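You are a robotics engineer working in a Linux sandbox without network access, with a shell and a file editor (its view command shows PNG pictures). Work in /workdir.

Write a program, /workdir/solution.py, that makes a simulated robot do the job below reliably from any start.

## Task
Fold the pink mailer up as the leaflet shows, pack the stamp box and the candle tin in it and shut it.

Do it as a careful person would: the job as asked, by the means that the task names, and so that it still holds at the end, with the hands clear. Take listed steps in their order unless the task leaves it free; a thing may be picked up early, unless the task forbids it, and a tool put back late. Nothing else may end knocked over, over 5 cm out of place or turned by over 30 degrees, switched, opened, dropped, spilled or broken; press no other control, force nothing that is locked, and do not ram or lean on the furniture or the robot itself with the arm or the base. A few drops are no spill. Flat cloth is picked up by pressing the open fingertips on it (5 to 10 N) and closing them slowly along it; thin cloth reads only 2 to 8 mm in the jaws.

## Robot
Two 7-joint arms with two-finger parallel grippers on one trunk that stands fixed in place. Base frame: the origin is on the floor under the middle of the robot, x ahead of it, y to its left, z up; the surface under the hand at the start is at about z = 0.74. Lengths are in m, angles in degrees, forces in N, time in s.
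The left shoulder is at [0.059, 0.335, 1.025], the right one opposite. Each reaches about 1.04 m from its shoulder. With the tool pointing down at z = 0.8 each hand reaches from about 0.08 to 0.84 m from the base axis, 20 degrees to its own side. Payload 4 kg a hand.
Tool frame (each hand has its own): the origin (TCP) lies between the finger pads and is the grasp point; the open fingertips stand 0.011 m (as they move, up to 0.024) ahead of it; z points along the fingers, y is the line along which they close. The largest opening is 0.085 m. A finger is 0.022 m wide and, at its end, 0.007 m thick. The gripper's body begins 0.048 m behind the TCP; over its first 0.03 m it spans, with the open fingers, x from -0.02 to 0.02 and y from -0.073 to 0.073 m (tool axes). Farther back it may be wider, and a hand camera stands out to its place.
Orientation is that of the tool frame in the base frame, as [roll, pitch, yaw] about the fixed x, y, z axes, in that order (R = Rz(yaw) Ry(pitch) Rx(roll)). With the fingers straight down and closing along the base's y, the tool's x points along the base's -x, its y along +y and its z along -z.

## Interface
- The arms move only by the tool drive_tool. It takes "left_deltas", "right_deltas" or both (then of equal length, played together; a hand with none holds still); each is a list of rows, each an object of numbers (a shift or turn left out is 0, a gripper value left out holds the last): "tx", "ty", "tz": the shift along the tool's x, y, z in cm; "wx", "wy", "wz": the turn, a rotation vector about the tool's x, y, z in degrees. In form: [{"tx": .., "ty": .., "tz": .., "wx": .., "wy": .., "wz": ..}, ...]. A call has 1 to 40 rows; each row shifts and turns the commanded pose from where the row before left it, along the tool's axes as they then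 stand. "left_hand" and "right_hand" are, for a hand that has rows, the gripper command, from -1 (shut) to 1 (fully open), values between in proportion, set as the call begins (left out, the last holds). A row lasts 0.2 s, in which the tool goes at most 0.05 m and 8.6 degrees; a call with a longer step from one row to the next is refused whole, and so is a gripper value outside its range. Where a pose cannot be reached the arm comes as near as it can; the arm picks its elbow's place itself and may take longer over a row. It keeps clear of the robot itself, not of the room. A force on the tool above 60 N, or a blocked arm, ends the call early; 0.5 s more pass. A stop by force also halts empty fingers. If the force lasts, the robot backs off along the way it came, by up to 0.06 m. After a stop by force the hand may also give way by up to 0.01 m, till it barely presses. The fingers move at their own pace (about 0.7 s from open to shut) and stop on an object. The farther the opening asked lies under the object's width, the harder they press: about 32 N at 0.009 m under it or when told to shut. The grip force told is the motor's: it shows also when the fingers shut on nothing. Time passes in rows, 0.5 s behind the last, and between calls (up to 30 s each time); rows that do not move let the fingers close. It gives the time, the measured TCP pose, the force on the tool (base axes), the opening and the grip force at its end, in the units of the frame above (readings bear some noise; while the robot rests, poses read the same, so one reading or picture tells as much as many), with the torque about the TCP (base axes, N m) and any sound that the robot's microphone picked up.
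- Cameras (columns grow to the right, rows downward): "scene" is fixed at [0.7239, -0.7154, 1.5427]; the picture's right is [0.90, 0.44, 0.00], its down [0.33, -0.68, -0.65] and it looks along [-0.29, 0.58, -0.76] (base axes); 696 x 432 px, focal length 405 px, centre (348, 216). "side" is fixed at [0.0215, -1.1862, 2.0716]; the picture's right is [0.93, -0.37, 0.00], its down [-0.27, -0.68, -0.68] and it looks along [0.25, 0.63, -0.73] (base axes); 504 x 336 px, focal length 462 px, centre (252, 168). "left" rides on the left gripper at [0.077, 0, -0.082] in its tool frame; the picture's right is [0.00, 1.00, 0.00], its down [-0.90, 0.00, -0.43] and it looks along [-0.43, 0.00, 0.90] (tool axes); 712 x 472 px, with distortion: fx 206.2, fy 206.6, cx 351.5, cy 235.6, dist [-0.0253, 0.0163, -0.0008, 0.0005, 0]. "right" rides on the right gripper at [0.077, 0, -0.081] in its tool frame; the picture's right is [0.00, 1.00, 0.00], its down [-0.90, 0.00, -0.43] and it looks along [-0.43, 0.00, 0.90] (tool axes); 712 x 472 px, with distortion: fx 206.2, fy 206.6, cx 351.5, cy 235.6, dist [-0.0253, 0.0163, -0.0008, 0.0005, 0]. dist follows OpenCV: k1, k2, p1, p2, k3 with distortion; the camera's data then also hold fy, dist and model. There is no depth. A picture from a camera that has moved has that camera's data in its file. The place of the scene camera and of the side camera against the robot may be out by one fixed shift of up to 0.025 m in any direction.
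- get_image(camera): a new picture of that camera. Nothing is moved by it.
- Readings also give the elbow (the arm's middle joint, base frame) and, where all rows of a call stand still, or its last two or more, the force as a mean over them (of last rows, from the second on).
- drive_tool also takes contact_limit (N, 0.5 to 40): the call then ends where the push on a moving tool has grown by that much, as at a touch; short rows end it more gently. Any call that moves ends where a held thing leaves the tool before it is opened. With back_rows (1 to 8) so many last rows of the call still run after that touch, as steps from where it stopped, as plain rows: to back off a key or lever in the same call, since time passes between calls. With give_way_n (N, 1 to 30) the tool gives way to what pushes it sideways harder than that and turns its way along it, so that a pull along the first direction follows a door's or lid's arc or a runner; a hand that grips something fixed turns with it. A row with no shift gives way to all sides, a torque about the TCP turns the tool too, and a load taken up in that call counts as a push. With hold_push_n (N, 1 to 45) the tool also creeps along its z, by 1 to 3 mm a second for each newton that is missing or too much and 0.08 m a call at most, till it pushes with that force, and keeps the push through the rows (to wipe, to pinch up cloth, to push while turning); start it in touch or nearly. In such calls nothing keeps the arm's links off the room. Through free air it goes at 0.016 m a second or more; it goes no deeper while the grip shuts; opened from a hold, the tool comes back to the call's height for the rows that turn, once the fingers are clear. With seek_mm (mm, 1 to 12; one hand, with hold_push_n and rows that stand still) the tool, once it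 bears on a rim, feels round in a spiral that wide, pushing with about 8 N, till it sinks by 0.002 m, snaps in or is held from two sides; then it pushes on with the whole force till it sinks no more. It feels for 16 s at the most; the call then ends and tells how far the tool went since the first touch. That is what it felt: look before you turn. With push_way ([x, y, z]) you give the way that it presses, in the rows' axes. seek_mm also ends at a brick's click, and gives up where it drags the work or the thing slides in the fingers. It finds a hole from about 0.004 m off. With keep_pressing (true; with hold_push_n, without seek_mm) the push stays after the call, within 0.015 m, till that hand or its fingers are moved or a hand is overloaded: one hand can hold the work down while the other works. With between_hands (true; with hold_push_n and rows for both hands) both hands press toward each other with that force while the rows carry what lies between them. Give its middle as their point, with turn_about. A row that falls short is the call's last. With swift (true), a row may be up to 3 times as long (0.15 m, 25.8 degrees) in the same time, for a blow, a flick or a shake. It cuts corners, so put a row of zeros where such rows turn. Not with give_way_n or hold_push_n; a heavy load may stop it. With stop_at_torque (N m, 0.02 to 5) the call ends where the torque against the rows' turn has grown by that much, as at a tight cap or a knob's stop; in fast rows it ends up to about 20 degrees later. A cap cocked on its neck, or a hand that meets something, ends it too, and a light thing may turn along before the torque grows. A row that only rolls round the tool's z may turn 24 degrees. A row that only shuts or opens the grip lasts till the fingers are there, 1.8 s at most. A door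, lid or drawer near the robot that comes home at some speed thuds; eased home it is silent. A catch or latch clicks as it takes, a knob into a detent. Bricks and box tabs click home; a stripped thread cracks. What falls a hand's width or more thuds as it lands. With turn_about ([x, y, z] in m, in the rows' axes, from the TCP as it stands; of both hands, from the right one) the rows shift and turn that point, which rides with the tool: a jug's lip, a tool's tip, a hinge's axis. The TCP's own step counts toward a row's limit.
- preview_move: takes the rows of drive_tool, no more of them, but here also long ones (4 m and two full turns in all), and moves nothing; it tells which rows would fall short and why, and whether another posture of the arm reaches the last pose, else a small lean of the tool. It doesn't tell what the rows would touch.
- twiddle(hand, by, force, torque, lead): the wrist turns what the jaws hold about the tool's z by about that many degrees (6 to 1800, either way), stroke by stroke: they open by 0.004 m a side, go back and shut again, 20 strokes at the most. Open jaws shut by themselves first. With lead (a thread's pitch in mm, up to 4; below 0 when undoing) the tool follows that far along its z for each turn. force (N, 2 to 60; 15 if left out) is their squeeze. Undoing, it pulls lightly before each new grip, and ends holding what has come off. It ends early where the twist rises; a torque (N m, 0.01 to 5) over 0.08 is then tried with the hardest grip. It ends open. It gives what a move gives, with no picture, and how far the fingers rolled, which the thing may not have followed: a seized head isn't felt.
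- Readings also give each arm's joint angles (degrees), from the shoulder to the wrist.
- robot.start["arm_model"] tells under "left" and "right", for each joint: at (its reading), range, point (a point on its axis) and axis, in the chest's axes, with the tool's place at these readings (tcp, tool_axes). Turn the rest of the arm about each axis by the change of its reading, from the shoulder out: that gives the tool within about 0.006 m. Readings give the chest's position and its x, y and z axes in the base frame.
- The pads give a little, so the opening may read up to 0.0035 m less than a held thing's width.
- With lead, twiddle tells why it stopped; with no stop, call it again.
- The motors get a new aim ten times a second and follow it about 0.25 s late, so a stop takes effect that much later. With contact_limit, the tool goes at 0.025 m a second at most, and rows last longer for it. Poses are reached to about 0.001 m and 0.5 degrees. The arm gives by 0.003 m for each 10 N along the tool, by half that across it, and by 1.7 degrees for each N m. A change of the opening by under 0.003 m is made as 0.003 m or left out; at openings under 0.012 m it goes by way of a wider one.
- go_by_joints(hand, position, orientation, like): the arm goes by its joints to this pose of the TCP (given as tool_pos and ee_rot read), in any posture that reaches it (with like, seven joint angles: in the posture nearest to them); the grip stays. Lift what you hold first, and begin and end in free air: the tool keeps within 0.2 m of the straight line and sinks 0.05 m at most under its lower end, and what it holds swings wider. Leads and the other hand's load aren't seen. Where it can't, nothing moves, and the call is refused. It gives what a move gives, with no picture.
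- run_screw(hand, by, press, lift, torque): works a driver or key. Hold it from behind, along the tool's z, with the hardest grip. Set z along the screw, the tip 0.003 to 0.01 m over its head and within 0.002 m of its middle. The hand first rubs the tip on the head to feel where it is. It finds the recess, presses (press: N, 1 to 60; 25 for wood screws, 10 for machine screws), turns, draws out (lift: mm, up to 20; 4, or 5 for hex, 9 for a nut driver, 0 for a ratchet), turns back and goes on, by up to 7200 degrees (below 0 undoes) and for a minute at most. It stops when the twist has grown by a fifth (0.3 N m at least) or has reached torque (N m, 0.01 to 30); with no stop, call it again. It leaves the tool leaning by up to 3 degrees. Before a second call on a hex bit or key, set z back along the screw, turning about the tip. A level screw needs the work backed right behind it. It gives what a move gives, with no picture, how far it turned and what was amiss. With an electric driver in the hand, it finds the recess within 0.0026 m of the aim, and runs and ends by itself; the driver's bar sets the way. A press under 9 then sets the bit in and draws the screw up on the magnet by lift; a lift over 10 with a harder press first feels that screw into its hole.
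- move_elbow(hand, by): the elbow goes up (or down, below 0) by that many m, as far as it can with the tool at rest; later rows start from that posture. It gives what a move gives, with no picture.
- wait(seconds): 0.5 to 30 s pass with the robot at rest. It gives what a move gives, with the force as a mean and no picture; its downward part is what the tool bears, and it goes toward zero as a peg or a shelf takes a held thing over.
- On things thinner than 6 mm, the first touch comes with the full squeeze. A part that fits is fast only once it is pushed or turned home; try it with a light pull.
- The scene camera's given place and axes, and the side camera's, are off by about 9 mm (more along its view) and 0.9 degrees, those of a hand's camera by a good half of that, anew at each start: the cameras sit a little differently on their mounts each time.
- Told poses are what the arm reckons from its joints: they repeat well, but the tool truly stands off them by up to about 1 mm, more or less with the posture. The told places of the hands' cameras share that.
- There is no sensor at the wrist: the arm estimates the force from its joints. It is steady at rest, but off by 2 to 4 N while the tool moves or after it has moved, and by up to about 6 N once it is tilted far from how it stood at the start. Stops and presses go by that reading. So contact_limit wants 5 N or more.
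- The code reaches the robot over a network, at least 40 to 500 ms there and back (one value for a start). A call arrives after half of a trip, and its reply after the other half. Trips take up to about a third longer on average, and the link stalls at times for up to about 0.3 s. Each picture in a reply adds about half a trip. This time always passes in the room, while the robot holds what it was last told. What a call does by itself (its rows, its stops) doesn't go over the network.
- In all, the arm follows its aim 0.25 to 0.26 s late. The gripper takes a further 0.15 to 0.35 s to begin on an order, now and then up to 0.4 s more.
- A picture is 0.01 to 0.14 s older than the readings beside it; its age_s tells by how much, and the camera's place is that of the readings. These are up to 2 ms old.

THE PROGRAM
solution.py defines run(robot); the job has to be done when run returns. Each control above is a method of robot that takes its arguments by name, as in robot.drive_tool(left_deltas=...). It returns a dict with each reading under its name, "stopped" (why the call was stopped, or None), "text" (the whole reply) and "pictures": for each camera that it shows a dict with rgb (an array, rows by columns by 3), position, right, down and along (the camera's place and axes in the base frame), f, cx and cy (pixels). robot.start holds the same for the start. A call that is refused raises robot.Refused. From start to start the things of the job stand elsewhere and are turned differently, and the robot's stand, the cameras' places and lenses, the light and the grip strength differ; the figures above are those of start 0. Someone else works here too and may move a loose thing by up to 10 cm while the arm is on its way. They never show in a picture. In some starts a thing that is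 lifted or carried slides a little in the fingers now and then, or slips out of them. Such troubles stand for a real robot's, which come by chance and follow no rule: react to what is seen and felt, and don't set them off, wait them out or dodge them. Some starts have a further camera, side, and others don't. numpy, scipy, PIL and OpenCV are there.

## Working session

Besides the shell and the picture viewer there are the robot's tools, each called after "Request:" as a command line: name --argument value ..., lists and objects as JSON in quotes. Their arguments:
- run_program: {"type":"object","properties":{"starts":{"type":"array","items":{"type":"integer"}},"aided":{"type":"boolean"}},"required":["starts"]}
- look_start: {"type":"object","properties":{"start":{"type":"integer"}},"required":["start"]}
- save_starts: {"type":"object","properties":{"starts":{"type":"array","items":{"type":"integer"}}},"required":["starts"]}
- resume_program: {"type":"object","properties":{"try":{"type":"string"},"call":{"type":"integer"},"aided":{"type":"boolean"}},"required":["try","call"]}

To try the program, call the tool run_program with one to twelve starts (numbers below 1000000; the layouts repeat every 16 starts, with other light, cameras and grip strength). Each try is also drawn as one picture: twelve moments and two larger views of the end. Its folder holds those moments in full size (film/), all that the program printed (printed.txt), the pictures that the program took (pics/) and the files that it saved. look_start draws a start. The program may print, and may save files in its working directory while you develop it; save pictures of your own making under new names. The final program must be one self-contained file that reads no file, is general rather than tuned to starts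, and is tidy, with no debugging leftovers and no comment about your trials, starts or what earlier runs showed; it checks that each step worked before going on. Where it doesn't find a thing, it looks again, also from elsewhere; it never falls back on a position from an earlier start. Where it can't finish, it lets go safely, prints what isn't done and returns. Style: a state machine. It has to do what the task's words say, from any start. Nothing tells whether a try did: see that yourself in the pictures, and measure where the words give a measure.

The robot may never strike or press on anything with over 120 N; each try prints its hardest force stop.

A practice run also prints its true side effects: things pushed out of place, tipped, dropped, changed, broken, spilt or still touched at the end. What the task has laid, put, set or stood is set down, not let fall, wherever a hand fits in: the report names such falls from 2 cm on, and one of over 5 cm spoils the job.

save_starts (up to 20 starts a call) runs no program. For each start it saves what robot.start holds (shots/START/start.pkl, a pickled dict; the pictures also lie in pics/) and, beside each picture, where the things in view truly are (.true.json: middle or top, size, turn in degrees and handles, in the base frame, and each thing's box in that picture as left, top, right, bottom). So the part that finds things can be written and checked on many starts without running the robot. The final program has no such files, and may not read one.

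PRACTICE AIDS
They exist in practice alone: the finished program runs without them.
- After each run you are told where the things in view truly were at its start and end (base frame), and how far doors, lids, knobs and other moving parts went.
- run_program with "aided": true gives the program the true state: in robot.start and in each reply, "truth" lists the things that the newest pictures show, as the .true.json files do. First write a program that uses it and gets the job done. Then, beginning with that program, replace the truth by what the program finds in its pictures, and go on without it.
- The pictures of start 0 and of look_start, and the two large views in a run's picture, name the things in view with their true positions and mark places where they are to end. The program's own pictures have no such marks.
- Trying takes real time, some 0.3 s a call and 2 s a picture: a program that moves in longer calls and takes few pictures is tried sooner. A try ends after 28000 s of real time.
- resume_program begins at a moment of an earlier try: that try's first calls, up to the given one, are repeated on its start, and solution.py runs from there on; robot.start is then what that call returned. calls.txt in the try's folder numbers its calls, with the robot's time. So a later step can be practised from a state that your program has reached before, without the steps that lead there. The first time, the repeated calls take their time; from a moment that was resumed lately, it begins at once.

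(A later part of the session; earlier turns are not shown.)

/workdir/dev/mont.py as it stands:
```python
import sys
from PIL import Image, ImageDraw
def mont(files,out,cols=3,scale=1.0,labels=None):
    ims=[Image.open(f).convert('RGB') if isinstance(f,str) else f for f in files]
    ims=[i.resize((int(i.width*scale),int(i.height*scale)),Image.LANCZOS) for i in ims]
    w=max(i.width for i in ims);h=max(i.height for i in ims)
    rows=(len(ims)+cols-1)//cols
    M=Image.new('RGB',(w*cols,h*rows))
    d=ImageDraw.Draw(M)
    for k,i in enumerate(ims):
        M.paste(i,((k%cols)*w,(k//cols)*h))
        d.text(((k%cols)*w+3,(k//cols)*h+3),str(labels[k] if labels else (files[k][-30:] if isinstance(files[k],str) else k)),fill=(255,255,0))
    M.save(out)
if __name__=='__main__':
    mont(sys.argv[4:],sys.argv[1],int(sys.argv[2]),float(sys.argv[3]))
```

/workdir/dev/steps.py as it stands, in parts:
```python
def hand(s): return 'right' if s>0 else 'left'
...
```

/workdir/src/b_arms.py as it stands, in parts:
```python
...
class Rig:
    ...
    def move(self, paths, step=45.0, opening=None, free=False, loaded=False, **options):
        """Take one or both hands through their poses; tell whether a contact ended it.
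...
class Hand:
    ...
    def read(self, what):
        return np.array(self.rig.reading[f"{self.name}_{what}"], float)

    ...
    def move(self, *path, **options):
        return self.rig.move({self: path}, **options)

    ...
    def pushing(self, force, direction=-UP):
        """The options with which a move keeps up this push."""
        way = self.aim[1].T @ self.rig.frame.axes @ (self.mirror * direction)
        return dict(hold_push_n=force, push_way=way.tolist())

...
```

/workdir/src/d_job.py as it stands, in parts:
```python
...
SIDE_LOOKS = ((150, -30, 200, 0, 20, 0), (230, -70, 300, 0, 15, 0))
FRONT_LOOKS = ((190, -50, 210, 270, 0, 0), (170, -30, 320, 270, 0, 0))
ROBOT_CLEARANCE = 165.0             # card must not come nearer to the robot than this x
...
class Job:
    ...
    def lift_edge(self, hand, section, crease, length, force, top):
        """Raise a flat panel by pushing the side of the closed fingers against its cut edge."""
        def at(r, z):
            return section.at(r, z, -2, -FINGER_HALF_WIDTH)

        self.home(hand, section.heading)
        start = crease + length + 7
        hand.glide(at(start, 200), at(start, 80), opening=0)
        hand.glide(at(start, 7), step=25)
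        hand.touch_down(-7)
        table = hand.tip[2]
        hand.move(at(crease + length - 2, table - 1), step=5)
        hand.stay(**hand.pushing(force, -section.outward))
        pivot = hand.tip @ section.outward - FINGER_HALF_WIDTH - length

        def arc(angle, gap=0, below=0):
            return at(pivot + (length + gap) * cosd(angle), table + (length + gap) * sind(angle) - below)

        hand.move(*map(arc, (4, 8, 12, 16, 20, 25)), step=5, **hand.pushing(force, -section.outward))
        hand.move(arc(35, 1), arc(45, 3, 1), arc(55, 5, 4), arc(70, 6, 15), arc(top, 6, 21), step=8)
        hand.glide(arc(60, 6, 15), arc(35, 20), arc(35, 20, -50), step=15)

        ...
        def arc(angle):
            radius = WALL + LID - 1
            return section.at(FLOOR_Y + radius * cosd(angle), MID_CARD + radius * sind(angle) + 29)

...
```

```bash
cd /workdir; cat dev/hooks.py dev/mk dev/l dev/t dev/vt.py; ls runs | tail -20; nproc; free -g
```

```text
# ======== dev hooks ========
import pickle, time as _time, traceback, os
np.set_printoptions(precision=1,suppress=True,linewidth=220)
LOG=open('log.txt','w')
def log(*a): print(*a,file=LOG,flush=True)
SHORT={'front wall':'F','back wall':'B','lid':'Lid','tuck flap':'T','left front ear':'lfe','right front ear':'rfe','left back ear':'lbe','right back ear':'rbe','left outer wall':'lo','right outer wall':'ro','left wall top':'lt','right wall top':'rt','left inner wall':'li','right inner wall':'ri','left lid wing':'lw','right lid wing':'rw'}
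MINE={k:k.replace('tuck ','').replace('lid wing','wing') for k in SHORT}
class Spy:
    def __init__(s,r):
        s.r=r; s.start=r.start; s.Refused=r.Refused; s.n=N0; s.T={}; s.pics=[]; s.last=r.start; s.job=None; s.note(r.start); s.calls=open('trace.txt','w')
    def note(s,r):
        s.seen={t['name']:t for t in r.get('truth',[])}; s.T.update(s.seen)
    def angles(s):
        T=s.seen
        return ' '.join(f"{v}={T['pink mailer '+k]['now']:.0f}" for k,v in SHORT.items() if 'pink mailer '+k in T and abs(T['pink mailer '+k]['now'])>1.5)
    def compare(s):
        j=s.job; m=j.mailer; T=s.seen; o=f"at {m['x']:.0f},{m['y']:.0f},{m['yaw']:.1f}"
        if 'pink mailer' in T:
            t=T['pink mailer']; o+=f" err {m['x']-t['centre'][0]*1000:.0f},{m['y']-t['centre'][1]*1000:.0f},{wrap(m['yaw']-t['yaw']):.1f}"+(f" TILT {t['tilt']}" if t['tilt'] else '')
        for k,v in SHORT.items():
            a=m[MINE[k]]; t=T.get('pink mailer '+k,{}).get('now')
            if abs(a)>4 or (t is not None and abs(t)>3): o+=f" {v}={a:.0f}"+('' if t is None else f"/{t:.0f}"+('!' if abs(a-t)>8 else ''))
        return o
    def item(s,it):
        t=s.seen.get(it.name); o=f"{it.name} {it['x']:.0f},{it['y']:.0f} in box {s.job.mailer.frame.from_base(it.frame.origin)[:2].round()}"
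        return o+(f" err {it['x']-t['centre'][0]*1000:.0f},{it['y']-t['centre'][1]*1000:.0f},{wrap(it['yaw']-t['yaw'],180)*(it is s.job.stamp):.0f} z{t['centre'][2]*1000:.0f} tilt{t['tilt']}" if t else '')
    def __getattr__(s,name):
        def f(**k):
            s.n+=1
            r=getattr(s.r,name)(**k); s.note(r)
            if name=='get_image':
                s.pics.append(dict(n=s.n,cam=k['camera'],truth=dict(s.seen),state=dict(s.job.mailer.state),locked=set(s.job.locked)))
                print(f"[{s.n}] pic {k['camera']}",file=s.calls,flush=True)
            else:
                s.last=r; st=[x.name for x in traceback.extract_stack() if x.filename.endswith('solution.py')]
                hs=[h for h in('left','right') if h+'_deltas' in k or k.get('hand')==h]; m=s.seen.get('pink mailer'); rig=s.job.rig; o=''
                if not hs: hs=[h for h in('left','right')]
                for h in hs:
                    H=getattr(rig,h); keep=rig.reading; rig.reading=r; o+=f" {h[0]}:{H.tip.round().astype(int)} F{H.force.round().astype(int)} w{H.width:.1f}"+(f" g{r[h+'_grip_force']:.0f}" if H.width>20 and r[h+'_grip_force']>2 else '')+f" j{np.round(r[h+'_joint angles']).astype(int)}".replace('  ',' ').replace('  ',' '); rig.reading=keep
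                at=m and f"{rig.frame.from_base(np.array(m['centre'])*1000)[:2].round().astype(int)} {wrap(m['yaw']-rig.frame.yaw):.0f} {m['tilt'] or ''}"
                snd=[t for t in r['text'].split('\n') if 'heard' in t]
                print(f"[{s.n}] {r['time']:.0f}s {'>'.join(x for x in st[-6:-1] if x not in('call','move','glide','f','run','dev_run','stay'))}{o} | {s.angles()} | {at} {r['stopped'] or ''} {snd or ''}",file=s.calls,flush=True)
            return r
        return f
def snapshot(job):
    return dict(things=[dict(t.state) for t in (job.mailer,job.stamp,job.tin)],mounts=[dict(m) for m in job.mounts.values()],locked=sorted(job.locked),edge=job.table_edge,obstacle=job.obstacle,hands=[(h.opening,h.holding) for h in job.hands])
def restore(job,S):
    for t,v in zip((job.mailer,job.stamp,job.tin),S['things']): t.state.update(v)
    for m,v in zip(job.mounts.values(),S['mounts']): m.update({int(k):x for k,x in v.items()})
    job.locked.update(S['locked']); job.table_edge=S['edge']; job.obstacle=S['obstacle']
    for h,v in zip(job.hands,S['hands']): h.opening,h.holding=v
    job.face_mailer()
_fit=fit; LASTFIT=[None]
def fit(*a,**k):
    LASTFIT[0]=_fit(*a,**k); return LASTFIT[0]
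_lm=Job.locate_mailer
def _lm2(job,views,creases):
    r=_lm(job,views,creases); s=job.rig.robot; log(f"   [{s.n}] look {len(views)} {LASTFIT[0]} {'' if r else 'FAILED '}{s.compare()}"); return r
Job.locate_mailer=_lm2
_li=locate_item; SPY=[]
def locate_item(item,views,reach):
    r=_li(item,views,reach); s=SPY[0]; log(f"   [{s.n}] item {'' if r else 'FAILED '}{s.item(item)}"); return r
def dev_run(robot,first=None,last=None,S=None,tries=TRIES):
    import json
    spy=Spy(robot); SPY[:]=[spy]; job=Job(spy); spy.job=job; states=list(states_of(job)); snaps={}
    names=[s.goal for s in states]; i=0
    if S: restore(job,S); i=first
    fails=0
    try:
        while i<len(states):
            st=states[i]; snaps[spy.n]=dict(snapshot(job),i=i,goal=st.goal); json.dump(snaps,open('snaps.json','w'))
            log(f"[{spy.n}] {job.rig.reading['time']:.0f}s STATE {i} {st.goal}")
            try:
                try: st.act()
                except Trouble as e:
                    log(f'   [{spy.n}] TROUBLE',e)
                    if tries==1: break
                    job.recover()
                ok=st.reached()
                if not ok: log('   NOT REACHED')
            except Trouble as e:
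                log(f'   [{spy.n}] TROUBLE2',e); ok=False
            if i==0: log('   table',job.table_edge,job.obstacle,job.mailer['z'],spy.compare())
            if ok:
                if st.goal==last: break
                i+=1; fails=0
            else:
                fails+=1
                if fails>=tries: log('GAVE UP'); break
        else: log('ALL DONE',job.rig.reading['time'],spy.compare())
        snaps[spy.n]=dict(snapshot(job),i=i+1,goal='end'); json.dump(snaps,open('snaps.json','w'))
    except Exception:
        log(traceback.format_exc())
    pickle.dump(dict(pics=spy.pics,mounts=snapshot(job)['mounts']),open('data.pkl','wb'))
#!/usr/bin/env python3
"""dev/mk [last=goal] [tries=n] [from=RUN:CALL]"""
import sys,json,glob,py_compile
A=dict(a.split('=',1) for a in sys.argv[1:]); W='/workdir/'
s=''.join(open(W+f'src/{f}.py').read().rstrip('\n')+'\n\n\n' for f in('a_head','b_arms','c_vision','d_job'))
S=None; n=0
if 'from' in A:
    r,n=A['from'].split(':'); S=json.load(open(W+f'runs/{r}/snaps.json')); S=S[max((k for k in S if int(k)<=int(n)),key=int)]; print(S['goal'])
s+=f'N0={n}\n'+open(W+'dev/hooks.py').read()
if 'exp' in A:
    s+=f"\nS={S!r}\ndef run(robot):\n    spy=Spy(robot); SPY[:]=[spy]; job=Job(spy); spy.job=job; restore(job,S); R,L=job.hands; rig=job.rig\n    exp(job,R,L,rig,spy)\n"+open(A['exp']).read()
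else: s+=f"\ndef run(robot):\n    dev_run(robot,{int(A.get('state',S['i'])) if S else None},{A.get('last')!r},{S!r},{A.get('tries',2)})\n"
open(W+'solution.py','w').write(s); py_compile.compile(W+'solution.py',doraise=True)
#!/bin/bash
# dev/l RUN [first state] [width]
for d in /workdir/runs/$1_start*; do echo "== $d"; sed -n "/STATE ${2:-0} /,\$p" $d/log.txt | sed 's/^ *//; s/ look / /; s/STATE //' | cut -c1-${3:-170}; done
#!/bin/bash
# dev/t RUN START from to [width]
awk -F'[][]' -v a=$3 -v b=$4 '$2>=a && $2<=b' /workdir/runs/$1_start$2/trace.txt | sed 's/\[ */[/g; s/  */ /g; s/the force on the tool changed.*/(contact)/' | cut -c1-${5:-200}
import sys,glob,json,time,re; sys.path.insert(0,'/workdir/dev')
from cam import load
from mont import mont
from PIL import Image
NOMINAL_TABLE_Z=740.0
for f in ('a_head','b_arms','c_vision'): exec(open(f'/workdir/src/{f}.py').read())
np.set_printoptions(precision=1,suppress=True,linewidth=200)
def truth(s):
    T={}
    for f in glob.glob(f'/workdir/shots/{s}/pics/*.true.json'): T.update({t['name']:t for t in json.load(open(f))['things']})
    return T
def tpose(T):
    m=T['pink mailer']; K={'front wall':(0,-51.5),'back wall':(0,51.5),'left outer wall':(-93.3,0),'right outer wall':(93.3,0),'left inner wall':(-163.2,0),'right inner wall':(163.2,0),'lid':(0,114.4),'tuck flap':(0,214.2)}
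    K={k:v for k,v in K.items() if 'pink mailer '+k in T}
    a=np.array([(0,0)]+list(K.values()))@[1,1j]; c=np.array([m['centre'][:2]]+[T['pink mailer '+k]['pivot'][:2] for k in K])@[1000,1000j]
    r=((c-c.mean())*(a-a.mean()).conj()).sum(); r/=abs(r); o=c.mean()-r*a.mean()
    return np.array([o.real,o.imag,np.degrees(np.angle(r))])
def draw(things,v,sc=2,crop=True):
    im=cv2.resize(v.picture['rgb'],None,fx=sc,fy=sc,interpolation=cv2.INTER_CUBIC); U=[]
    for t in things:
        n,P,_,_=t.edges(v); g=set(find_edges(t,v,2)[0]); u=np.c_[v.project(P)]; U.append(u)
        for k,p in zip(n,u): cv2.circle(im,tuple((((p+.5)*sc-.5)*8).astype(int)),8,(0,255,0) if k in g else (0,0,255),-1,shift=3)
    U=np.vstack(U)
    if crop and len(U):
        a=np.clip(U.min(0)-15,0,[690,450])*sc; b=np.clip(U.max(0)+15,20,[712,472])*sc; im=im[int(a[1]):int(b[1]),int(a[0]):int(b[0])]
    return Image.fromarray(im)
def Mailer(): return Thing('mailer',mailer_panels(),'pink',CARD/2,CARD)
def survey(s,start=False):
    M={h:dict.fromkeys(range(6),0.0) for h in('right','left')}
    F=[f for f in sorted(glob.glob(f'/workdir/runs/036_start{s}/pics/*.png')) if ('left' in f or 'right' in f) and (start or '000_' not in f)]
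    return M,[View(load(f),M['left' if 'left' in f else 'right']) for f in F]
031_start7
032_start7
033_start7
034_start7
035_start7
036_start0
036_start1
036_start2
036_start3
036_start4
036_start5
036_start6
036_start7
037_start0
037_start1
037_start4
038_start0
038_start1
038_start4
039_start0
2
               total        used        free      shared  buff/cache   available
Mem:               3           0           3           0           0           3
Swap:              0           0           0
```

```bash
cd /workdir; python3 - <<'E'
import re
p='src/d_job.py'; s=open(p).read()
s=s.replace("FRONT_LOOKS = ((190, -50, 210, 270, 0, 0), (170, -30, 320, 270, 0, 0))","FRONT_LOOKS = ((170, -70, 190, 270, 0, -15), (170, -20, 320, 270, 0, 0))")
s=s.replace("""        hand.move(*map(arc, (4, 8, 12, 16, 20, 25)), step=5, **hand.pushing(force, -section.outward))
        hand.move(arc(35, 1), arc(45, 3, 1), arc(55, 5, 4), arc(70, 6, 15), arc(top, 6, 21), step=8)
""","""        for angles in ((2, 4, 6, 8), (10, 12, 14, 16), (18, 20, 22, 25)):
            hand.move(*map(arc, angles), step=1.2, **hand.pushing(force, -section.outward))
        hand.move(arc(35, 1), arc(45, 3, 1), arc(55, 5, 4), arc(70, 6, 15), arc(top, 6, 21),
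                  step=8, loaded=True)
""")
open(p,'w').write(s)
E
ls -la --time-style=full-iso runs/036_start*/printed.txt runs/038_start*/printed.txt runs/038_start*/trace.txt; cat /tmp/e.py 2>/dev/null | head -40; dev/l 038 14 | tail -30
```

```text
-rw-r--r-- 1 agent agent   517 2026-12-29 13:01:55.040683827 +0000 runs/036_start0/printed.txt
-rw-r--r-- 1 agent agent   517 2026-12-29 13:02:19.524684722 +0000 runs/036_start1/printed.txt
-rw-r--r-- 1 agent agent   517 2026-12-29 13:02:28.360685045 +0000 runs/036_start2/printed.txt
-rw-r--r-- 1 agent agent   517 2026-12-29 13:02:12.480684465 +0000 runs/036_start3/printed.txt
-rw-r--r-- 1 agent agent   517 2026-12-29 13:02:05.772684219 +0000 runs/036_start4/printed.txt
-rw-r--r-- 1 agent agent   517 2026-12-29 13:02:40.356685483 +0000 runs/036_start5/printed.txt
-rw-r--r-- 1 agent agent   517 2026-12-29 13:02:03.880684150 +0000 runs/036_start6/printed.txt
-rw-r--r-- 1 agent agent   517 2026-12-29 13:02:22.444684829 +0000 runs/036_start7/printed.txt
-rw-r--r-- 1 agent agent     0 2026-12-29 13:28:17.614684712 +0000 runs/038_start0/printed.txt
-rw-r--r-- 1 agent agent 29685 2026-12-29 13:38:55.528764984 +0000 runs/038_start0/trace.txt
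-rw-r--r-- 1 agent agent     0 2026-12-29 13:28:17.836741677 +0000 runs/038_start1/printed.txt
-rw-r--r-- 1 agent agent 51913 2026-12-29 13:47:59.284784858 +0000 runs/038_start1/trace.txt
-rw-r--r-- 1 agent agent     0 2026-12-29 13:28:17.000219798 +0000 runs/038_start4/printed.txt
-rw-r--r-- 1 agent agent 48944 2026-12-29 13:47:43.004784263 +0000 runs/038_start4/trace.txt
def exp(job,R,L,rig,spy):
    L.holding=True; R.opening=L.opening=0
    job.mailer.state.update(x=408.,y=-41.,yaw=-90.7); job.face_mailer()
    sec=Section((0,1),(10,0),90); hand=R; length=FLAP; crease=214.5
    def tr(tag): 
        T=spy.seen.get('pink mailer tuck flap',{}).get('now'); log(tag,hand.tip,hand.force,T,hand.pose()[3:])
    for lean,force,step in((-2,16,1),(-2,21,1),(-7,16,1),(2,16,1)):
        at=lambda r,z: sec.at(r,z,lean,-11)
        start=crease+length+7
        hand.glide(at(start,80)); hand.glide(at(start,7),step=25); hand.touch_down(-7); table=hand.tip[2]-11*sind(lean)*-1*(lean<0)*0
        dz=hand.tip[2]-at(0,0)[2]
        if lean==-2 and force==16: spy.get_image(camera='right')
        hand.move(at(crease+length-2,dz-1),step=5); hand.stay(**hand.pushing(force,-sec.outward)); tr(f'== lean {lean} force {force} dz {dz:.1f}')
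        pivot=hand.tip[1]-11-length
        for a in (4,8,12,16):
            hand.move(at(pivot+length*cosd(a),dz+length*sind(a)),step=5,**hand.pushing(force,-sec.outward)); tr(a)
        hand.glide(at(start+10,30),step=15); tr('off')
== /workdir/runs/038_start0
== /workdir/runs/038_start1
[410] 838s 14 fold the right front ear
[423] 1 (221, 227) at 489,1,-89.2 err -2,0,-0.2 F=78/83 B=81/82 lfe=94/93 rfe=92/93 lbe=91/92 rbe=90 li=31/34 ri=32/34
[423] 892s 15 straighten the walls
[433] 1 (225, 232) at 489,1,-89.3 err -2,0,-0.3 F=77/88! B=88/89 lfe=95/93 rfe=91 lbe=95/92 rbe=89 li=31/34 ri=31/34
NOT REACHED
[433] 913s 15 straighten the walls
[443] 1 (225, 232) at 489,1,-89.3 err -3,0,-0.3 F=77/88! B=88/89 lfe=95/93 rfe=91 lbe=95/92 rbe=89 li=31/34 ri=30/34
NOT REACHED
GAVE UP
== /workdir/runs/038_start4
[389] 815s 14 fold the right front ear
[402] 1 (210, 223) at 481,-3,-90.3 err -3,0,-0.3 F=78/82 B=81/83 lfe=93/92 rfe=93/93 lbe=89/92 rbe=90 li=30/33 ri=31/34
[402] 864s 15 straighten the walls
[412] 1 (215, 224) at 481,-3,-90.4 err -3,0,-0.4 F=77/89! B=88/89 lfe=95/92 rfe=92 lbe=95/92 rbe=90 li=30/33 ri=31/34
NOT REACHED
[412] 885s 15 straighten the walls
[422] 1 (215, 226) at 481,-2,-90.4 err -3,1,-0.4 F=78/89! B=88/89 lfe=95/92 rfe=92 lbe=93/92 rbe=90 li=30/33 ri=31/34
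NOT REACHED
GAVE UP
```

```bash
cd /workdir; dev/mk from=038_start1:433 state=16 tries=2
```

```text
straighten the walls
```

Request:
resume_program --try "038_start1" --call 433 --aided true

```text
start 1: the program ran to its end; ended at 1124 s after 108 calls; force stops 0; side effects: order box right side is still touched; order box right inner is still touched; picture: runs/040_start1/film.png
truly, at the start (base frame, m): pink mailer middle [0.435, -0.005, 0.741], turned -168.0 degrees; stamp box middle [0.44, -0.518, 0.751], turned 160.0 degrees; pink mailer inside top [0.436, -0.009, 0.743], turned -168.0 degrees; candle tin middle [0.352, 0.171, 0.753], turned -23.0 degrees; pink mailer tuck flap middle [0.485, -0.242, 0.741], turned to -0.0 degrees (shut 90.0, open 0.0); pink mailer left front ear middle [0.528, 0.098, 0.741], turned to -0.0 degrees (shut 90.0, open 0.0); pink mailer front wall middle [0.418, 0.076, 0.741], turned to 0.0 degrees (shut 90.0, open 0.0); pink mailer lid middle [0.469, -0.166, 0.741], turned to -0.0 degrees (shut 90.0, open 0.0); pink mailer left outer wall middle [0.557, 0.021, 0.741], turned to -0.0 degrees (shut 90.0, open 0.0); pink mailer left wall top middle [0.591, 0.028, 0.741], turned to -0.0 degrees (shut 90.0, open 0.0); pink mailer right lid wing middle [0.366, -0.188, 0.741], turned to 0.0 degrees (shut 90.0, open 0.0); pink mailer left inner wall middle [0.624, 0.035, 0.741], turned to -0.0 degrees (shut 90.0, open 0.0); pink mailer left lid wing middle [0.571, -0.144, 0.741], turned to 0.0 degrees (shut 90.0, open 0.0); pink mailer left back ear middle [0.562, -0.062, 0.741], turned to 0.0 degrees (shut 90.0, open 0.0); pink mailer right front ear middle [0.308, 0.051, 0.741], turned to -0.0 degrees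 (shut 90.0, open 0.0); pink mailer back wall middle [0.452, -0.087, 0.741], turned to -0.0 degrees (shut 90.0, open 0.0)
truly, at the end (base frame, m): pink mailer middle [0.49, 0.002, 0.742], turned -90.0 degrees; stamp box middle [0.44, -0.518, 0.751], turned 160.0 degrees; pink mailer inside top [0.494, 0.002, 0.743], turned -90.0 degrees; candle tin middle [0.352, 0.42, 0.753], turned -22.0 degrees; pink mailer right front ear middle [0.462, -0.088, 0.772], turned to 89.7 degrees (shut 90.0, open 0.0); pink mailer right wall top middle [0.491, -0.088, 0.806], turned to 65.1 degrees (shut 90.0, open 0.0); pink mailer right inner wall middle [0.491, -0.085, 0.777], turned to 114.7 degrees (shut 90.0, open 0.0); pink mailer right outer wall middle [0.491, -0.091, 0.773], turned to 90.2 degrees (shut 90.0, open 0.0); pink mailer right back ear middle [0.52, -0.088, 0.772], turned to 89.7 degrees (shut 90.0, open 0.0); pink mailer front wall middle [0.438, 0.002, 0.773], turned to 89.1 degrees (shut 90.0, open 0.0); pink mailer right lid wing middle [0.543, -0.103, 0.854], turned to 0.1 degrees (shut 90.0, open 0.0); pink mailer back wall middle [0.542, 0.002, 0.773], turned to 89.2 degrees (shut 90.0, open 0.0); pink mailer lid middle [0.542, 0.002, 0.855], turned to 1.2 degrees (shut 90.0, open 0.0); pink mailer left lid wing middle [0.542, 0.107, 0.854], turned to 0.2 degrees (shut 90.0, open 0.0); pink mailer left inner wall middle [0.49, 0.117, 0.804], turned to 70.8 degrees (shut 90.0, open 0.0); pink mailer left front ear middle [0.46, 0.091, 0.772], turned to 92.6 degrees (shut 90.0, open 0.0)
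truly, parts that move: pink mailer tuck flap turns from 90 (shut) to 0 (open) degrees: -0 at the start, -49.2 to 94.2 on the way, 1.6 at the end; pink mailer left front ear turns from 90 (shut) to 0 (open) degrees: -0 at the start, -30.8 to 157 on the way, 92.6 at the end; pink mailer front wall turns from 90 (shut) to 0 (open) degrees: 0 at the start, 0 to 149.3 on the way, 89.1 at the end; pink mailer lid turns from 90 (shut) to 0 (open) degrees: -0 at the start, -0 to 5.5 on the way, 1.2 at the end; pink mailer left outer wall turns from 90 (shut) to 0 (open) degrees: -0 at the start, -1.6 to 90.5 on the way, 41.1 at the end; pink mailer left wall top turns from 90 (shut) to 0 (open) degrees: -0 at the start, -3.3 to 78.8 on the way, 39.6 at the end; pink mailer right lid wing turns from 90 (shut) to 0 (open) degrees: 0 at the start, 0 to 0.1 on the way, 0.1 at the end; pink mailer left inner wall turns from 90 (shut) to 0 (open) degrees: -0 at the start, -0 to 140.4 on the way, 70.8 at the end
```

```bash
cd /workdir; dev/l 040 16
```

```text
== /workdir/runs/040_start1
[433] 913s 16 raise the right side wall
[448] 1 (191, 200) at 490,2,-89.4 err -1,1,0.6 F=88/88 B=89/89 lfe=99/93 rfe=92 lbe=91/92 rbe=89 ro=46 li=31/34 ri=30/28
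[448] 938s 17 roll the right side wall
[468] 1 (132, 143) at 490,1,-89.6 err -1,0,0.4 F=87/88 B=89/89 lfe=100/93 rfe=92/90 lbe=91/92 rbe=89 ro=89 rt=90/71! li=32/34 ri=101
[468] 976s 18 raise the left side wall
[480] 1 (149, 169) at 491,2,-89.7 err -0,-0,0.3 F=88/88 B=88/89 lfe=92/93 rfe=90/90 lbe=92 rbe=90/90 ro=90/90 rt=90/70! li=31 ri=90/110!
[497] 1 (145, 153) at 492,3,-89.8 err -0,0,0.2 F=87/88 B=88/89 lfe=92 rfe=90/90 lbe=92 rbe=90/90 lo=46 ro=90/90 rt=90/67! li=32/26 ri=90/113!
[497] 1035s 19 roll the left side wall
[519] 1 (139, 152) at 491,4,-90.0 err 0,-0,0.0 F=87/88 B=88/89 lfe=92 rfe=90/90 lbe=92 rbe=90/90 lo=51 ro=90/90 lt=90/40! rt=90/66! li=38/77! ri=90/114!
NOT REACHED
[519] 1079s 19 roll the left side wall
[541] 1 (149, 158) at 491,3,-89.8 err 1,1,0.2 F=88/89 B=88/89 lfe=91/93 rfe=90/90 lbe=92 rbe=90/90 lo=41 ro=90/90 lt=90 rt=90/65! li=14/71! ri=90/115! lw=5/0
NOT REACHED
GAVE UP
```

```bash
cd /workdir; dev/t 040 1 449 525 230
```

```text
[449] 942s roll_side_wall r:[218 24 96] F[-2 -3 0] w45.5 j[2 29 -26 133 116 27 47] | lfe=93 rfe=93 lbe=92 rbe=91 ro=46 li=34 ri=28 | [1 1] -1 
[450] 944s roll_side_wall r:[123 24 112] F[-2 0 2] w45.5 j[18 30 -26 124 92 32 60] | lfe=93 rfe=93 lbe=92 rbe=91 ro=79 rt=3 li=34 ri=34 | [1 1] -1 
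[451] 947s roll_side_wall r:[74 24 72] F[-1 0 3] w45.5 j[25 38 -26 120 96 38 51] | lfe=93 rfe=93 lbe=92 rbe=91 ro=90 rt=13 li=34 ri=86 | [1 1] -1 
[452] 949s roll_side_wall r:[73 24 31] F[-3 -1 2] w46.2 j[26 44 -25 120 106 40 41] | B=89 lfe=93 rfe=93 lbe=92 rbe=91 ro=90 rt=10 li=34 ri=128 | [1 1] -1 
[453] 950s roll_side_wall r:[79 24 29] F[-5 -2 2] w33.3 j[25 44 -25 121 107 39 40] | B=89 lfe=93 rfe=90 lbe=92 rbe=90 ro=90 rt=10 li=34 ri=139 | [1 1] -1 
[454] 952s roll_side_wall r:[83 24 28] F[-5 -1 -1] w24.4 g7 j[24 44 -25 122 109 39 39] | B=89 lfe=93 rfe=90 lbe=92 rbe=90 ro=90 rt=23 li=34 ri=136 | [1 1] -1 
[455] 953s roll_side_wall r:[90 23 27] F[-4 -2 1] w10.4 j[24 44 -25 123 109 40 38] | B=89 lfe=93 rfe=90 lbe=92 rbe=90 ro=90 rt=53 li=34 ri=125 | [1 1] -1 
[456] 956s roll_side_wall r:[90 26 17] F[5 -10 40] w9.2 j[24 46 -25 123 114 42 34] | B=89 lfe=93 rfe=90 lbe=92 rbe=90 ro=90 rt=62 li=34 ri=117 | [1 2] 0 
[457] 959s roll_side_wall r:[90 26 16] F[5 -9 40] w9.2 j[24 46 -25 123 114 42 34] | B=89 lfe=93 rfe=90 lbe=92 rbe=90 ro=90 rt=70 li=34 ri=110 | [1 2] 0 
[458] 962s roll_side_wall r:[90 27 15] F[5 -9 40] w9.6 j[24 47 -25 123 114 42 34] | B=89 lfe=93 rfe=90 lbe=92 rbe=90 ro=90 rt=78 li=34 ri=102 | [1 2] 0 
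[459] 964s relax>yield_to r:[91 25 15] F[-5 5 5] w9.2 j[24 46 -25 123 114 42 34] | B=89 lfe=93 rfe=90 lbe=92 rbe=90 lo=-2 ro=90 rt=80 li=34 ri=101 | [1 1] -1 
[460] 965s relax>yield_to r:[91 25 15] F[-2 3 4] w9.2 j[24 46 -25 123 113 42 34] | B=89 lfe=93 rfe=90 lbe=92 rbe=90 ro=90 rt=79 li=34 ri=101 | [1 0] -1 
[461] 967s relax>yield_to r:[91 25 15] F[0 2 2] w9.2 j[24 46 -25 123 113 41 35] | B=89 lfe=93 rfe=90 lbe=92 rbe=90 ro=90 rt=79 li=34 ri=102 | [1 0] -1 
[462] 969s grip r:[88 24 16] F[-3 0 1] w28.5 j[24 46 -25 123 113 41 35] | B=89 lfe=93 rfe=90 lbe=92 rbe=90 ro=90 rt=72 li=34 ri=107 | [1 0] -1 
[463] 970s let_go r:[89 -15 94] F[-3 0 -1] w28.5 j[26 32 -27 126 95 38 48] | lfe=93 rfe=90 lbe=92 rbe=90 ro=90 rt=72 li=34 ri=107 | [1 0] -1 
[464] 971s rise r:[88 -15 200] F[-2 -2 1] w28.5 j[16 18 -37 119 64 41 82] | F=88 B=89 T=2 lfe=93 lbe=92 rt=71 li=34 | [1 0] -1 
[465] 973s home r:[250 -40 251] F[-4 0 0] w28.5 j[-34 30 -70 94 29 77 140] | F=88 B=89 T=2 lfe=93 lbe=92 li=34 ri=108 | [1 0] -1 
[466] 975s has_folded>look>home>jump r:[250 -40 250] F[-2 -1 1] w28.5 j[-23 21 -48 94 17 72 152] | F=88 B=89 T=2 lfe=93 lbe=92 li=34 ri=108 | [1 1] -1 
[467] 976s look r:[171 -70 190] F[-2 -2 1] w0.0 j[-6 13 -43 117 26 43 128] | F=88 B=89 lfe=93 rfe=90 lbe=92 rt=71 li=34 | [1 1] -1 
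[468] pic right
[469] 978s relax>yield_to l:[149 -2 9] F[-1 1 4] w65.5 j[-3 45 -13 111 -38 27 -62] | F=88 B=89 lfe=93 rfe=90 lbe=92 rt=70 li=34 | [0 1] -0 stopped in row 2 (left hand): the held thing left the tool; the commanded pose is now the m
[470] 979s relax>yield_to l:[147 -2 18] F[-1 1 -1] w65.9 j[-2 44 -12 110 -37 28 -63] | F=88 B=89 lfe=93 rfe=90 lbe=92 rt=70 li=34 | [1 1] -0 
[471] 981s let_go l:[177 -2 101] F[0 2 0] w65.9 j[-3 33 -7 108 -33 42 -68] | lfe=93 rfe=90 lbe=92 ro=90 rt=70 li=34 ri=108 | [1 1] -0 
[472] 982s hold_side r:[89 -36 111] F[-1 -1 3] w28.1 j[25 26 -25 121 63 32 81] | F=88 lfe=93 rfe=90 rbe=90 ro=90 rt=70 li=34 ri=108 | [1 1] -0 
[473] 984s hold_side r:[89 -16 38] F[-2 -1 3] w28.1 j[30 36 -15 122 84 25 60] | F=88 B=89 rfe=90 rbe=90 ro=90 rt=70 li=34 ri=108 | [1 1] -0 
[474] 986s grip r:[90 -16 38] F[-2 -2 2] w9.2 j[30 36 -15 122 84 25 61] | F=88 B=89 rfe=90 rbe=90 ro=90 rt=70 li=34 ri=110 | [0 1] -0 
[475] 988s hold_side r:[90 -15 37] F[0 -3 12] w9.2 j[31 36 -14 122 85 25 59] | F=88 B=89 rfe=90 rbe=90 ro=90 rt=70 li=34 ri=110 | [-1 1] -0 
[476] 989s rise l:[177 -3 199] F[0 1 -1] w65.9 j[-1 23 -4 102 -28 57 -77] | F=88 B=89 T=2 lfe=93 rfe=90 rbe=90 ro=90 rt=70 ri=110 | [-1 1] -0 
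[477] 991s home l:[250 -40 249] F[-1 1 0] w65.9 j[13 14 2 98 -1 68 -101] | F=88 B=89 T=2 lfe=93 rfe=90 lbe=92 rbe=90 ro=90 rt=70 ri=110 | [-1 1] -0 
[478] 992s hold_side>look>home>jump l:[250 -40 249] F[-2 0 0] w65.9 j[13 14 2 98 -1 68 -101] | F=88 B=89 T=2 lfe=93 rfe=90 lbe=92 rbe=90 ro=90 rt=70 ri=110 | [-1 1] -0 
[479] 993s look l:[151 -30 200] F[0 1 1] w0.0 j[7 20 -3 103 -23 56 -87] | F=88 B=89 T=2 lfe=93 rfe=90 rbe=90 ro=90 rt=70 ri=110 | [-1 1] -0 
[480] pic left
[481] 995s home l:[249 -40 251] F[-1 1 -1] w0.0 j[14 14 3 96 -1 70 -100] | F=88 B=89 T=2 lfe=93 rfe=90 lbe=92 rbe=90 ro=90 rt=70 ri=110 | [0 0] -0 
[482] 1008s raise_side_wall>pinch_upright>home>jump l:[250 -40 250] F[1 1 0] w0.0 j[-24 20 -48 95 16 72 152] | F=88 B=89 T=2 lfe=93 rfe=90 lbe=92 rbe=90 ro=90 rt=68 ri=112 | [-1 0] -0 
[483] 1010s pinch_upright l:[202 -6 97] F[-1 2 1] w40.0 j[-10 38 -40 102 30 52 136] | F=88 B=89 rfe=90 rbe=90 ro=90 rt=68 li=34 ri=112 | [-1 0] -0 
[484] 1012s pinch_upright l:[202 -4 24] F[-1 -1 0] w40.0 j[-6 45 -34 105 36 42 131] | F=88 lfe=93 rfe=90 lbe=92 rbe=90 ro=90 rt=68 li=34 ri=112 | [-1 0] -0 
[485] 1015s raise_side_wall>pinch_upright l:[153 -4 42] F[2 2 2] w40.0 j[-1 44 -36 101 34 46 128] | F=88 lfe=92 rfe=90 lbe=92 rbe=90 ro=90 lt=10 rt=68 li=72 ri=112 | [-1 0] -0 
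[486] 1016s raise_side_wall>pinch_upright l:[163 -5 37] F[1 1 2] w40.0 j[-2 44 -36 102 35 45 128] | F=88 lfe=92 rfe=90 lbe=92 rbe=90 ro=90 lt=8 rt=68 li=65 ri=112 | [-1 0] -0 
[487] 1018s grip l:[163 -5 37] F[2 0 1] w3.0 j[-2 44 -36 102 35 45 128] | F=88 lfe=92 rfe=90 lbe=92 rbe=90 lo=3 ro=90 lt=11 rt=68 li=76 ri=112 | [-1 1] -0 
[488] 1021s raise_side_wall l:[94 -6 103] F[3 1 -1] w3.0 j[6 41 -38 92 28 57 127] | F=88 lfe=92 rfe=90 rbe=90 lo=90 ro=90 lt=-3 rt=68 li=4 ri=112 | [-1 0] -0 
[489] 1025s raise_side_wall>wait l:[95 -5 104] F[3 0 -1] w3.0 j[5 41 -38 93 28 57 127] r:[89 -15 35] F[-1 -3 12] w9.2 j[31 37 -14 122 87 25 57] | F=88 lfe=92 rfe=90 rbe=90 lo=89 ro=90 lt=-3 rt=68 li=4 ri=112 | [-1 0] -0 
[490] 1026s raise_side_wall l:[137 -5 88] F[0 -1 1] w3.0 j[0 40 -38 98 30 53 130] | F=88 lfe=92 rfe=90 lbe=92 rbe=90 lo=52 ro=90 lt=3 rt=67 li=35 ri=113 | [-1 1] -0 
[491] 1029s grip l:[137 -6 88] F[0 -1 0] w30.0 j[0 40 -38 98 30 52 130] | F=88 lfe=92 rfe=90 lbe=92 rbe=90 lo=50 ro=90 lt=2 rt=67 li=27 ri=113 | [-1 0] -0 
[492] 1030s raise_side_wall l:[137 -5 138] F[-1 3 -2] w30.0 j[-2 36 -41 94 26 59 133] | F=88 B=89 rfe=90 rbe=90 ro=90 rt=67 li=26 ri=113 | [-1 0] -0 
[493] 1031s rise l:[137 -5 201] F[0 -1 -1] w30.0 j[-3 32 -43 88 23 69 136] | F=88 B=89 T=2 rfe=90 rbe=90 ro=90 rt=67 li=26 ri=113 | [-1 0] -0 
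[494] 1033s home l:[250 -40 249] F[0 1 0] w30.0 j[-24 20 -48 95 16 71 152] | F=88 B=89 T=2 lfe=92 rfe=90 lbe=92 rbe=90 ro=90 rt=67 ri=113 | [-1 1] -0 
[495] 1034s has_folded>look>home>jump l:[250 -40 250] F[0 0 0] w30.0 j[-24 20 -48 95 16 71 153] | F=88 B=89 T=2 lfe=92 rfe=90 lbe=92 rbe=90 ro=90 rt=67 ri=113 | [-1 1] -0 
[496] 1035s look l:[170 -70 190] F[2 1 2] w0.0 j[-6 13 -43 117 26 44 127] | F=88 B=89 T=2 rfe=90 rbe=90 ro=90 rt=67 li=26 ri=113 | [-1 1] -0 
[497] pic left
[498] 1037s rise l:[168 -71 201] F[-1 -1 -1] w0.0 j[-7 12 -44 116 24 46 129] | F=88 B=89 T=2 rfe=90 rbe=90 ro=90 rt=67 li=26 ri=113 | [0 0] -0 
[499] 1038s home l:[250 -40 250] F[-2 -1 0] w0.0 j[-24 20 -48 95 16 71 153] | F=88 B=89 T=2 lfe=92 rfe=90 lbe=92 rbe=90 ro=90 rt=67 ri=113 | [0 -1] -0 
[500] 1039s roll_side_wall>home>jump l:[250 -40 250] F[-1 -1 0] w0.0 j[-24 20 -48 95 16 72 153] | F=88 B=89 T=2 lfe=92 rfe=90 lbe=92 rbe=90 ro=90 rt=67 ri=113 | [0 -1] -0 
[501] 1042s roll_side_wall l:[217 24 97] F[1 0 1] w46.2 j[1 29 -28 133 115 28 48] | F=88 B=89 rfe=90 rbe=90 ro=90 rt=67 li=26 ri=113 | [0 -1] -0 
[502] 1045s roll_side_wall l:[123 24 111] F[4 -1 0] w46.2 j[16 30 -28 124 92 34 60] | F=88 rfe=90 lbe=92 rbe=90 lo=80 ro=90 lt=3 rt=67 li=32 ri=113 | [0 -1] -0 
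[503] 1048s roll_side_wall l:[74 24 72] F[4 -1 5] w46.2 j[23 38 -28 120 96 39 51] | lfe=92 rfe=90 lbe=92 rbe=90 lo=90 ro=90 lt=13 rt=67 li=87 ri=113 | [0 0] -0 
[504] 1051s roll_side_wall l:[74 24 30] F[2 0 7] w45.9 j[24 45 -26 121 106 41 41] | B=89 lfe=92 rfe=90 lbe=92 rbe=90 lo=90 ro=90 lt=9 rt=67 li=130 ri=113 | [0 -1] -0 
[505] 1052s roll_side_wall l:[79 24 27] F[-1 -1 3] w32.9 j[24 45 -26 122 108 41 39] | B=89 lfe=90 rfe=90 lbe=90 rbe=90 lo=90 ro=90 lt=11 rt=67 li=140 ri=113 | [0 0] -0 
[506] 1054s roll_side_wall l:[84 25 27] F[-3 0 0] w24.1 g6 j[23 44 -26 122 108 41 39] | B=89 lfe=90 rfe=90 lbe=90 rbe=90 lo=90 ro=90 lt=25 rt=66 li=135 ri=113 | [-1 -1] -0 
[507] 1056s roll_side_wall l:[91 25 26] F[1 1 2] w10.0 j[23 45 -26 123 109 41 38] | F=88 lfe=90 rfe=90 lbe=90 rbe=90 lo=90 ro=90 lt=55 rt=66 li=123 ri=113 | [-1 -1] -0 
[508] 1060s roll_side_wall l:[91 27 17] F[8 -8 40] w9.2 j[23 47 -26 124 114 44 34] | F=88 lfe=90 rfe=90 lbe=90 rbe=90 lo=90 ro=90 lt=62 rt=66 li=117 ri=114 | [-1 -1] -0 
[509] 1063s roll_side_wall l:[91 27 16] F[8 -8 40] w9.2 j[23 47 -26 123 113 44 34] | F=88 lfe=90 rfe=90 lbe=90 rbe=90 lo=90 ro=90 lt=70 rt=66 li=110 ri=114 | [-1 -1] -0 
[510] 1066s roll_side_wall l:[91 27 15] F[8 -8 40] w9.6 j[23 47 -26 123 113 44 34] | F=88 lfe=90 rfe=90 lbe=90 rbe=90 lo=90 ro=90 lt=78 rt=66 li=102 ri=114 | [-1 -1] -0 
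[511] 1067s relax>yield_to l:[91 26 15] F[-2 4 8] w9.6 j[23 47 -26 123 113 43 34] | F=88 lfe=90 rfe=90 lbe=90 rbe=90 lo=90 ro=90 lt=79 rt=66 li=102 ri=114 | [-1 -1] 1 
[512] 1068s relax>yield_to l:[92 25 16] F[-2 1 2] w9.6 j[23 46 -26 123 112 42 35] | F=88 lfe=90 rfe=90 lbe=90 rbe=90 lo=90 ro=90 lt=78 rt=66 li=102 ri=114 | [-1 -2] 1 
[513] 1071s grip l:[93 24 15] F[-3 0 4] w28.5 j[23 46 -26 123 112 42 36] | F=88 lfe=90 rfe=90 lbe=90 rbe=90 lo=90 ro=90 lt=74 rt=66 li=105 ri=114 | [-1 -2] 1 
[514] 1072s let_go l:[93 -16 94] F[1 1 0] w28.5 j[24 32 -29 127 94 39 49] | F=88 lfe=90 rfe=90 lbe=90 rbe=90 lo=90 ro=90 lt=70 rt=66 li=109 ri=114 | [-1 -1] 1 
[515] 1073s rise l:[92 -16 200] F[-1 -1 2] w28.5 j[15 18 -38 119 64 42 82] | F=88 B=89 T=2 rfe=90 rbe=90 ro=90 lt=70 rt=66 ri=114 | [-1 -1] -0 
[516] 1075s home l:[250 -39 249] F[-3 3 -1] w28.5 j[-36 30 -71 95 29 76 140] | F=88 B=89 T=2 lfe=90 rfe=90 rbe=90 ro=90 rt=66 li=109 ri=114 | [-1 -1] -0 
[517] 1078s has_folded>look>home>jump l:[250 -41 250] F[0 1 -1] w28.5 j[-24 21 -48 95 16 72 152] | F=88 B=89 T=2 lfe=90 rfe=90 rbe=90 ro=90 rt=66 li=110 ri=114 | [-1 -1] -0 
[518] 1079s look l:[171 -69 190] F[1 1 2] w0.0 j[-7 13 -43 117 26 43 127] | F=88 B=89 rfe=90 rbe=90 ro=90 lt=40 rt=66 li=77 ri=114 | [-1 -1] -0 
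[519] pic left
[520] 1082s roll_side_wall l:[217 24 97] F[0 -1 2] w45.5 j[2 28 -26 133 116 27 46] | F=88 B=89 rfe=90 rbe=90 ro=90 lt=40 rt=66 li=77 ri=114 | [0 0] -0 
[521] 1085s roll_side_wall l:[122 23 110] F[2 1 2] w45.5 j[17 30 -26 124 93 32 59] | F=88 rfe=90 lbe=89 rbe=90 lo=52 ro=90 lt=40 rt=66 li=77 ri=114 | [0 0] -0 
[522] 1088s roll_side_wall l:[74 22 71] F[2 -2 4] w45.5 j[24 38 -26 120 97 37 50] | lfe=89 rfe=90 lbe=89 rbe=90 lo=52 ro=90 lt=42 rt=66 li=78 ri=114 | [0 0] -0 
[523] 1090s roll_side_wall l:[77 30 38] F[6 8 17] w58.1 g4 j[24 43 -25 121 106 39 42] | B=90 lfe=124 rfe=90 lbe=126 rbe=90 lo=56 ro=90 lt=49 rt=66 li=70 ri=114 | [4 -2] 1 
[524] 1091s roll_side_wall l:[81 30 36] F[3 7 15] w55.5 g3 j[24 43 -25 121 107 39 41] | B=89 lfe=106 rfe=90 lbe=107 rbe=90 lo=54 ro=90 lt=50 rt=66 li=69 ri=114 | [4 -2] 1 
[525] 1092s roll_side_wall l:[83 28 34] F[-2 6 13] w55.5 g3 j[24 43 -25 122 108 39 40] | B=89 lfe=93 rfe=90 lbe=93 rbe=90 lo=52 ro=90 lt=50 rt=66 li=70 ri=114 | [3 -3] 1 
```

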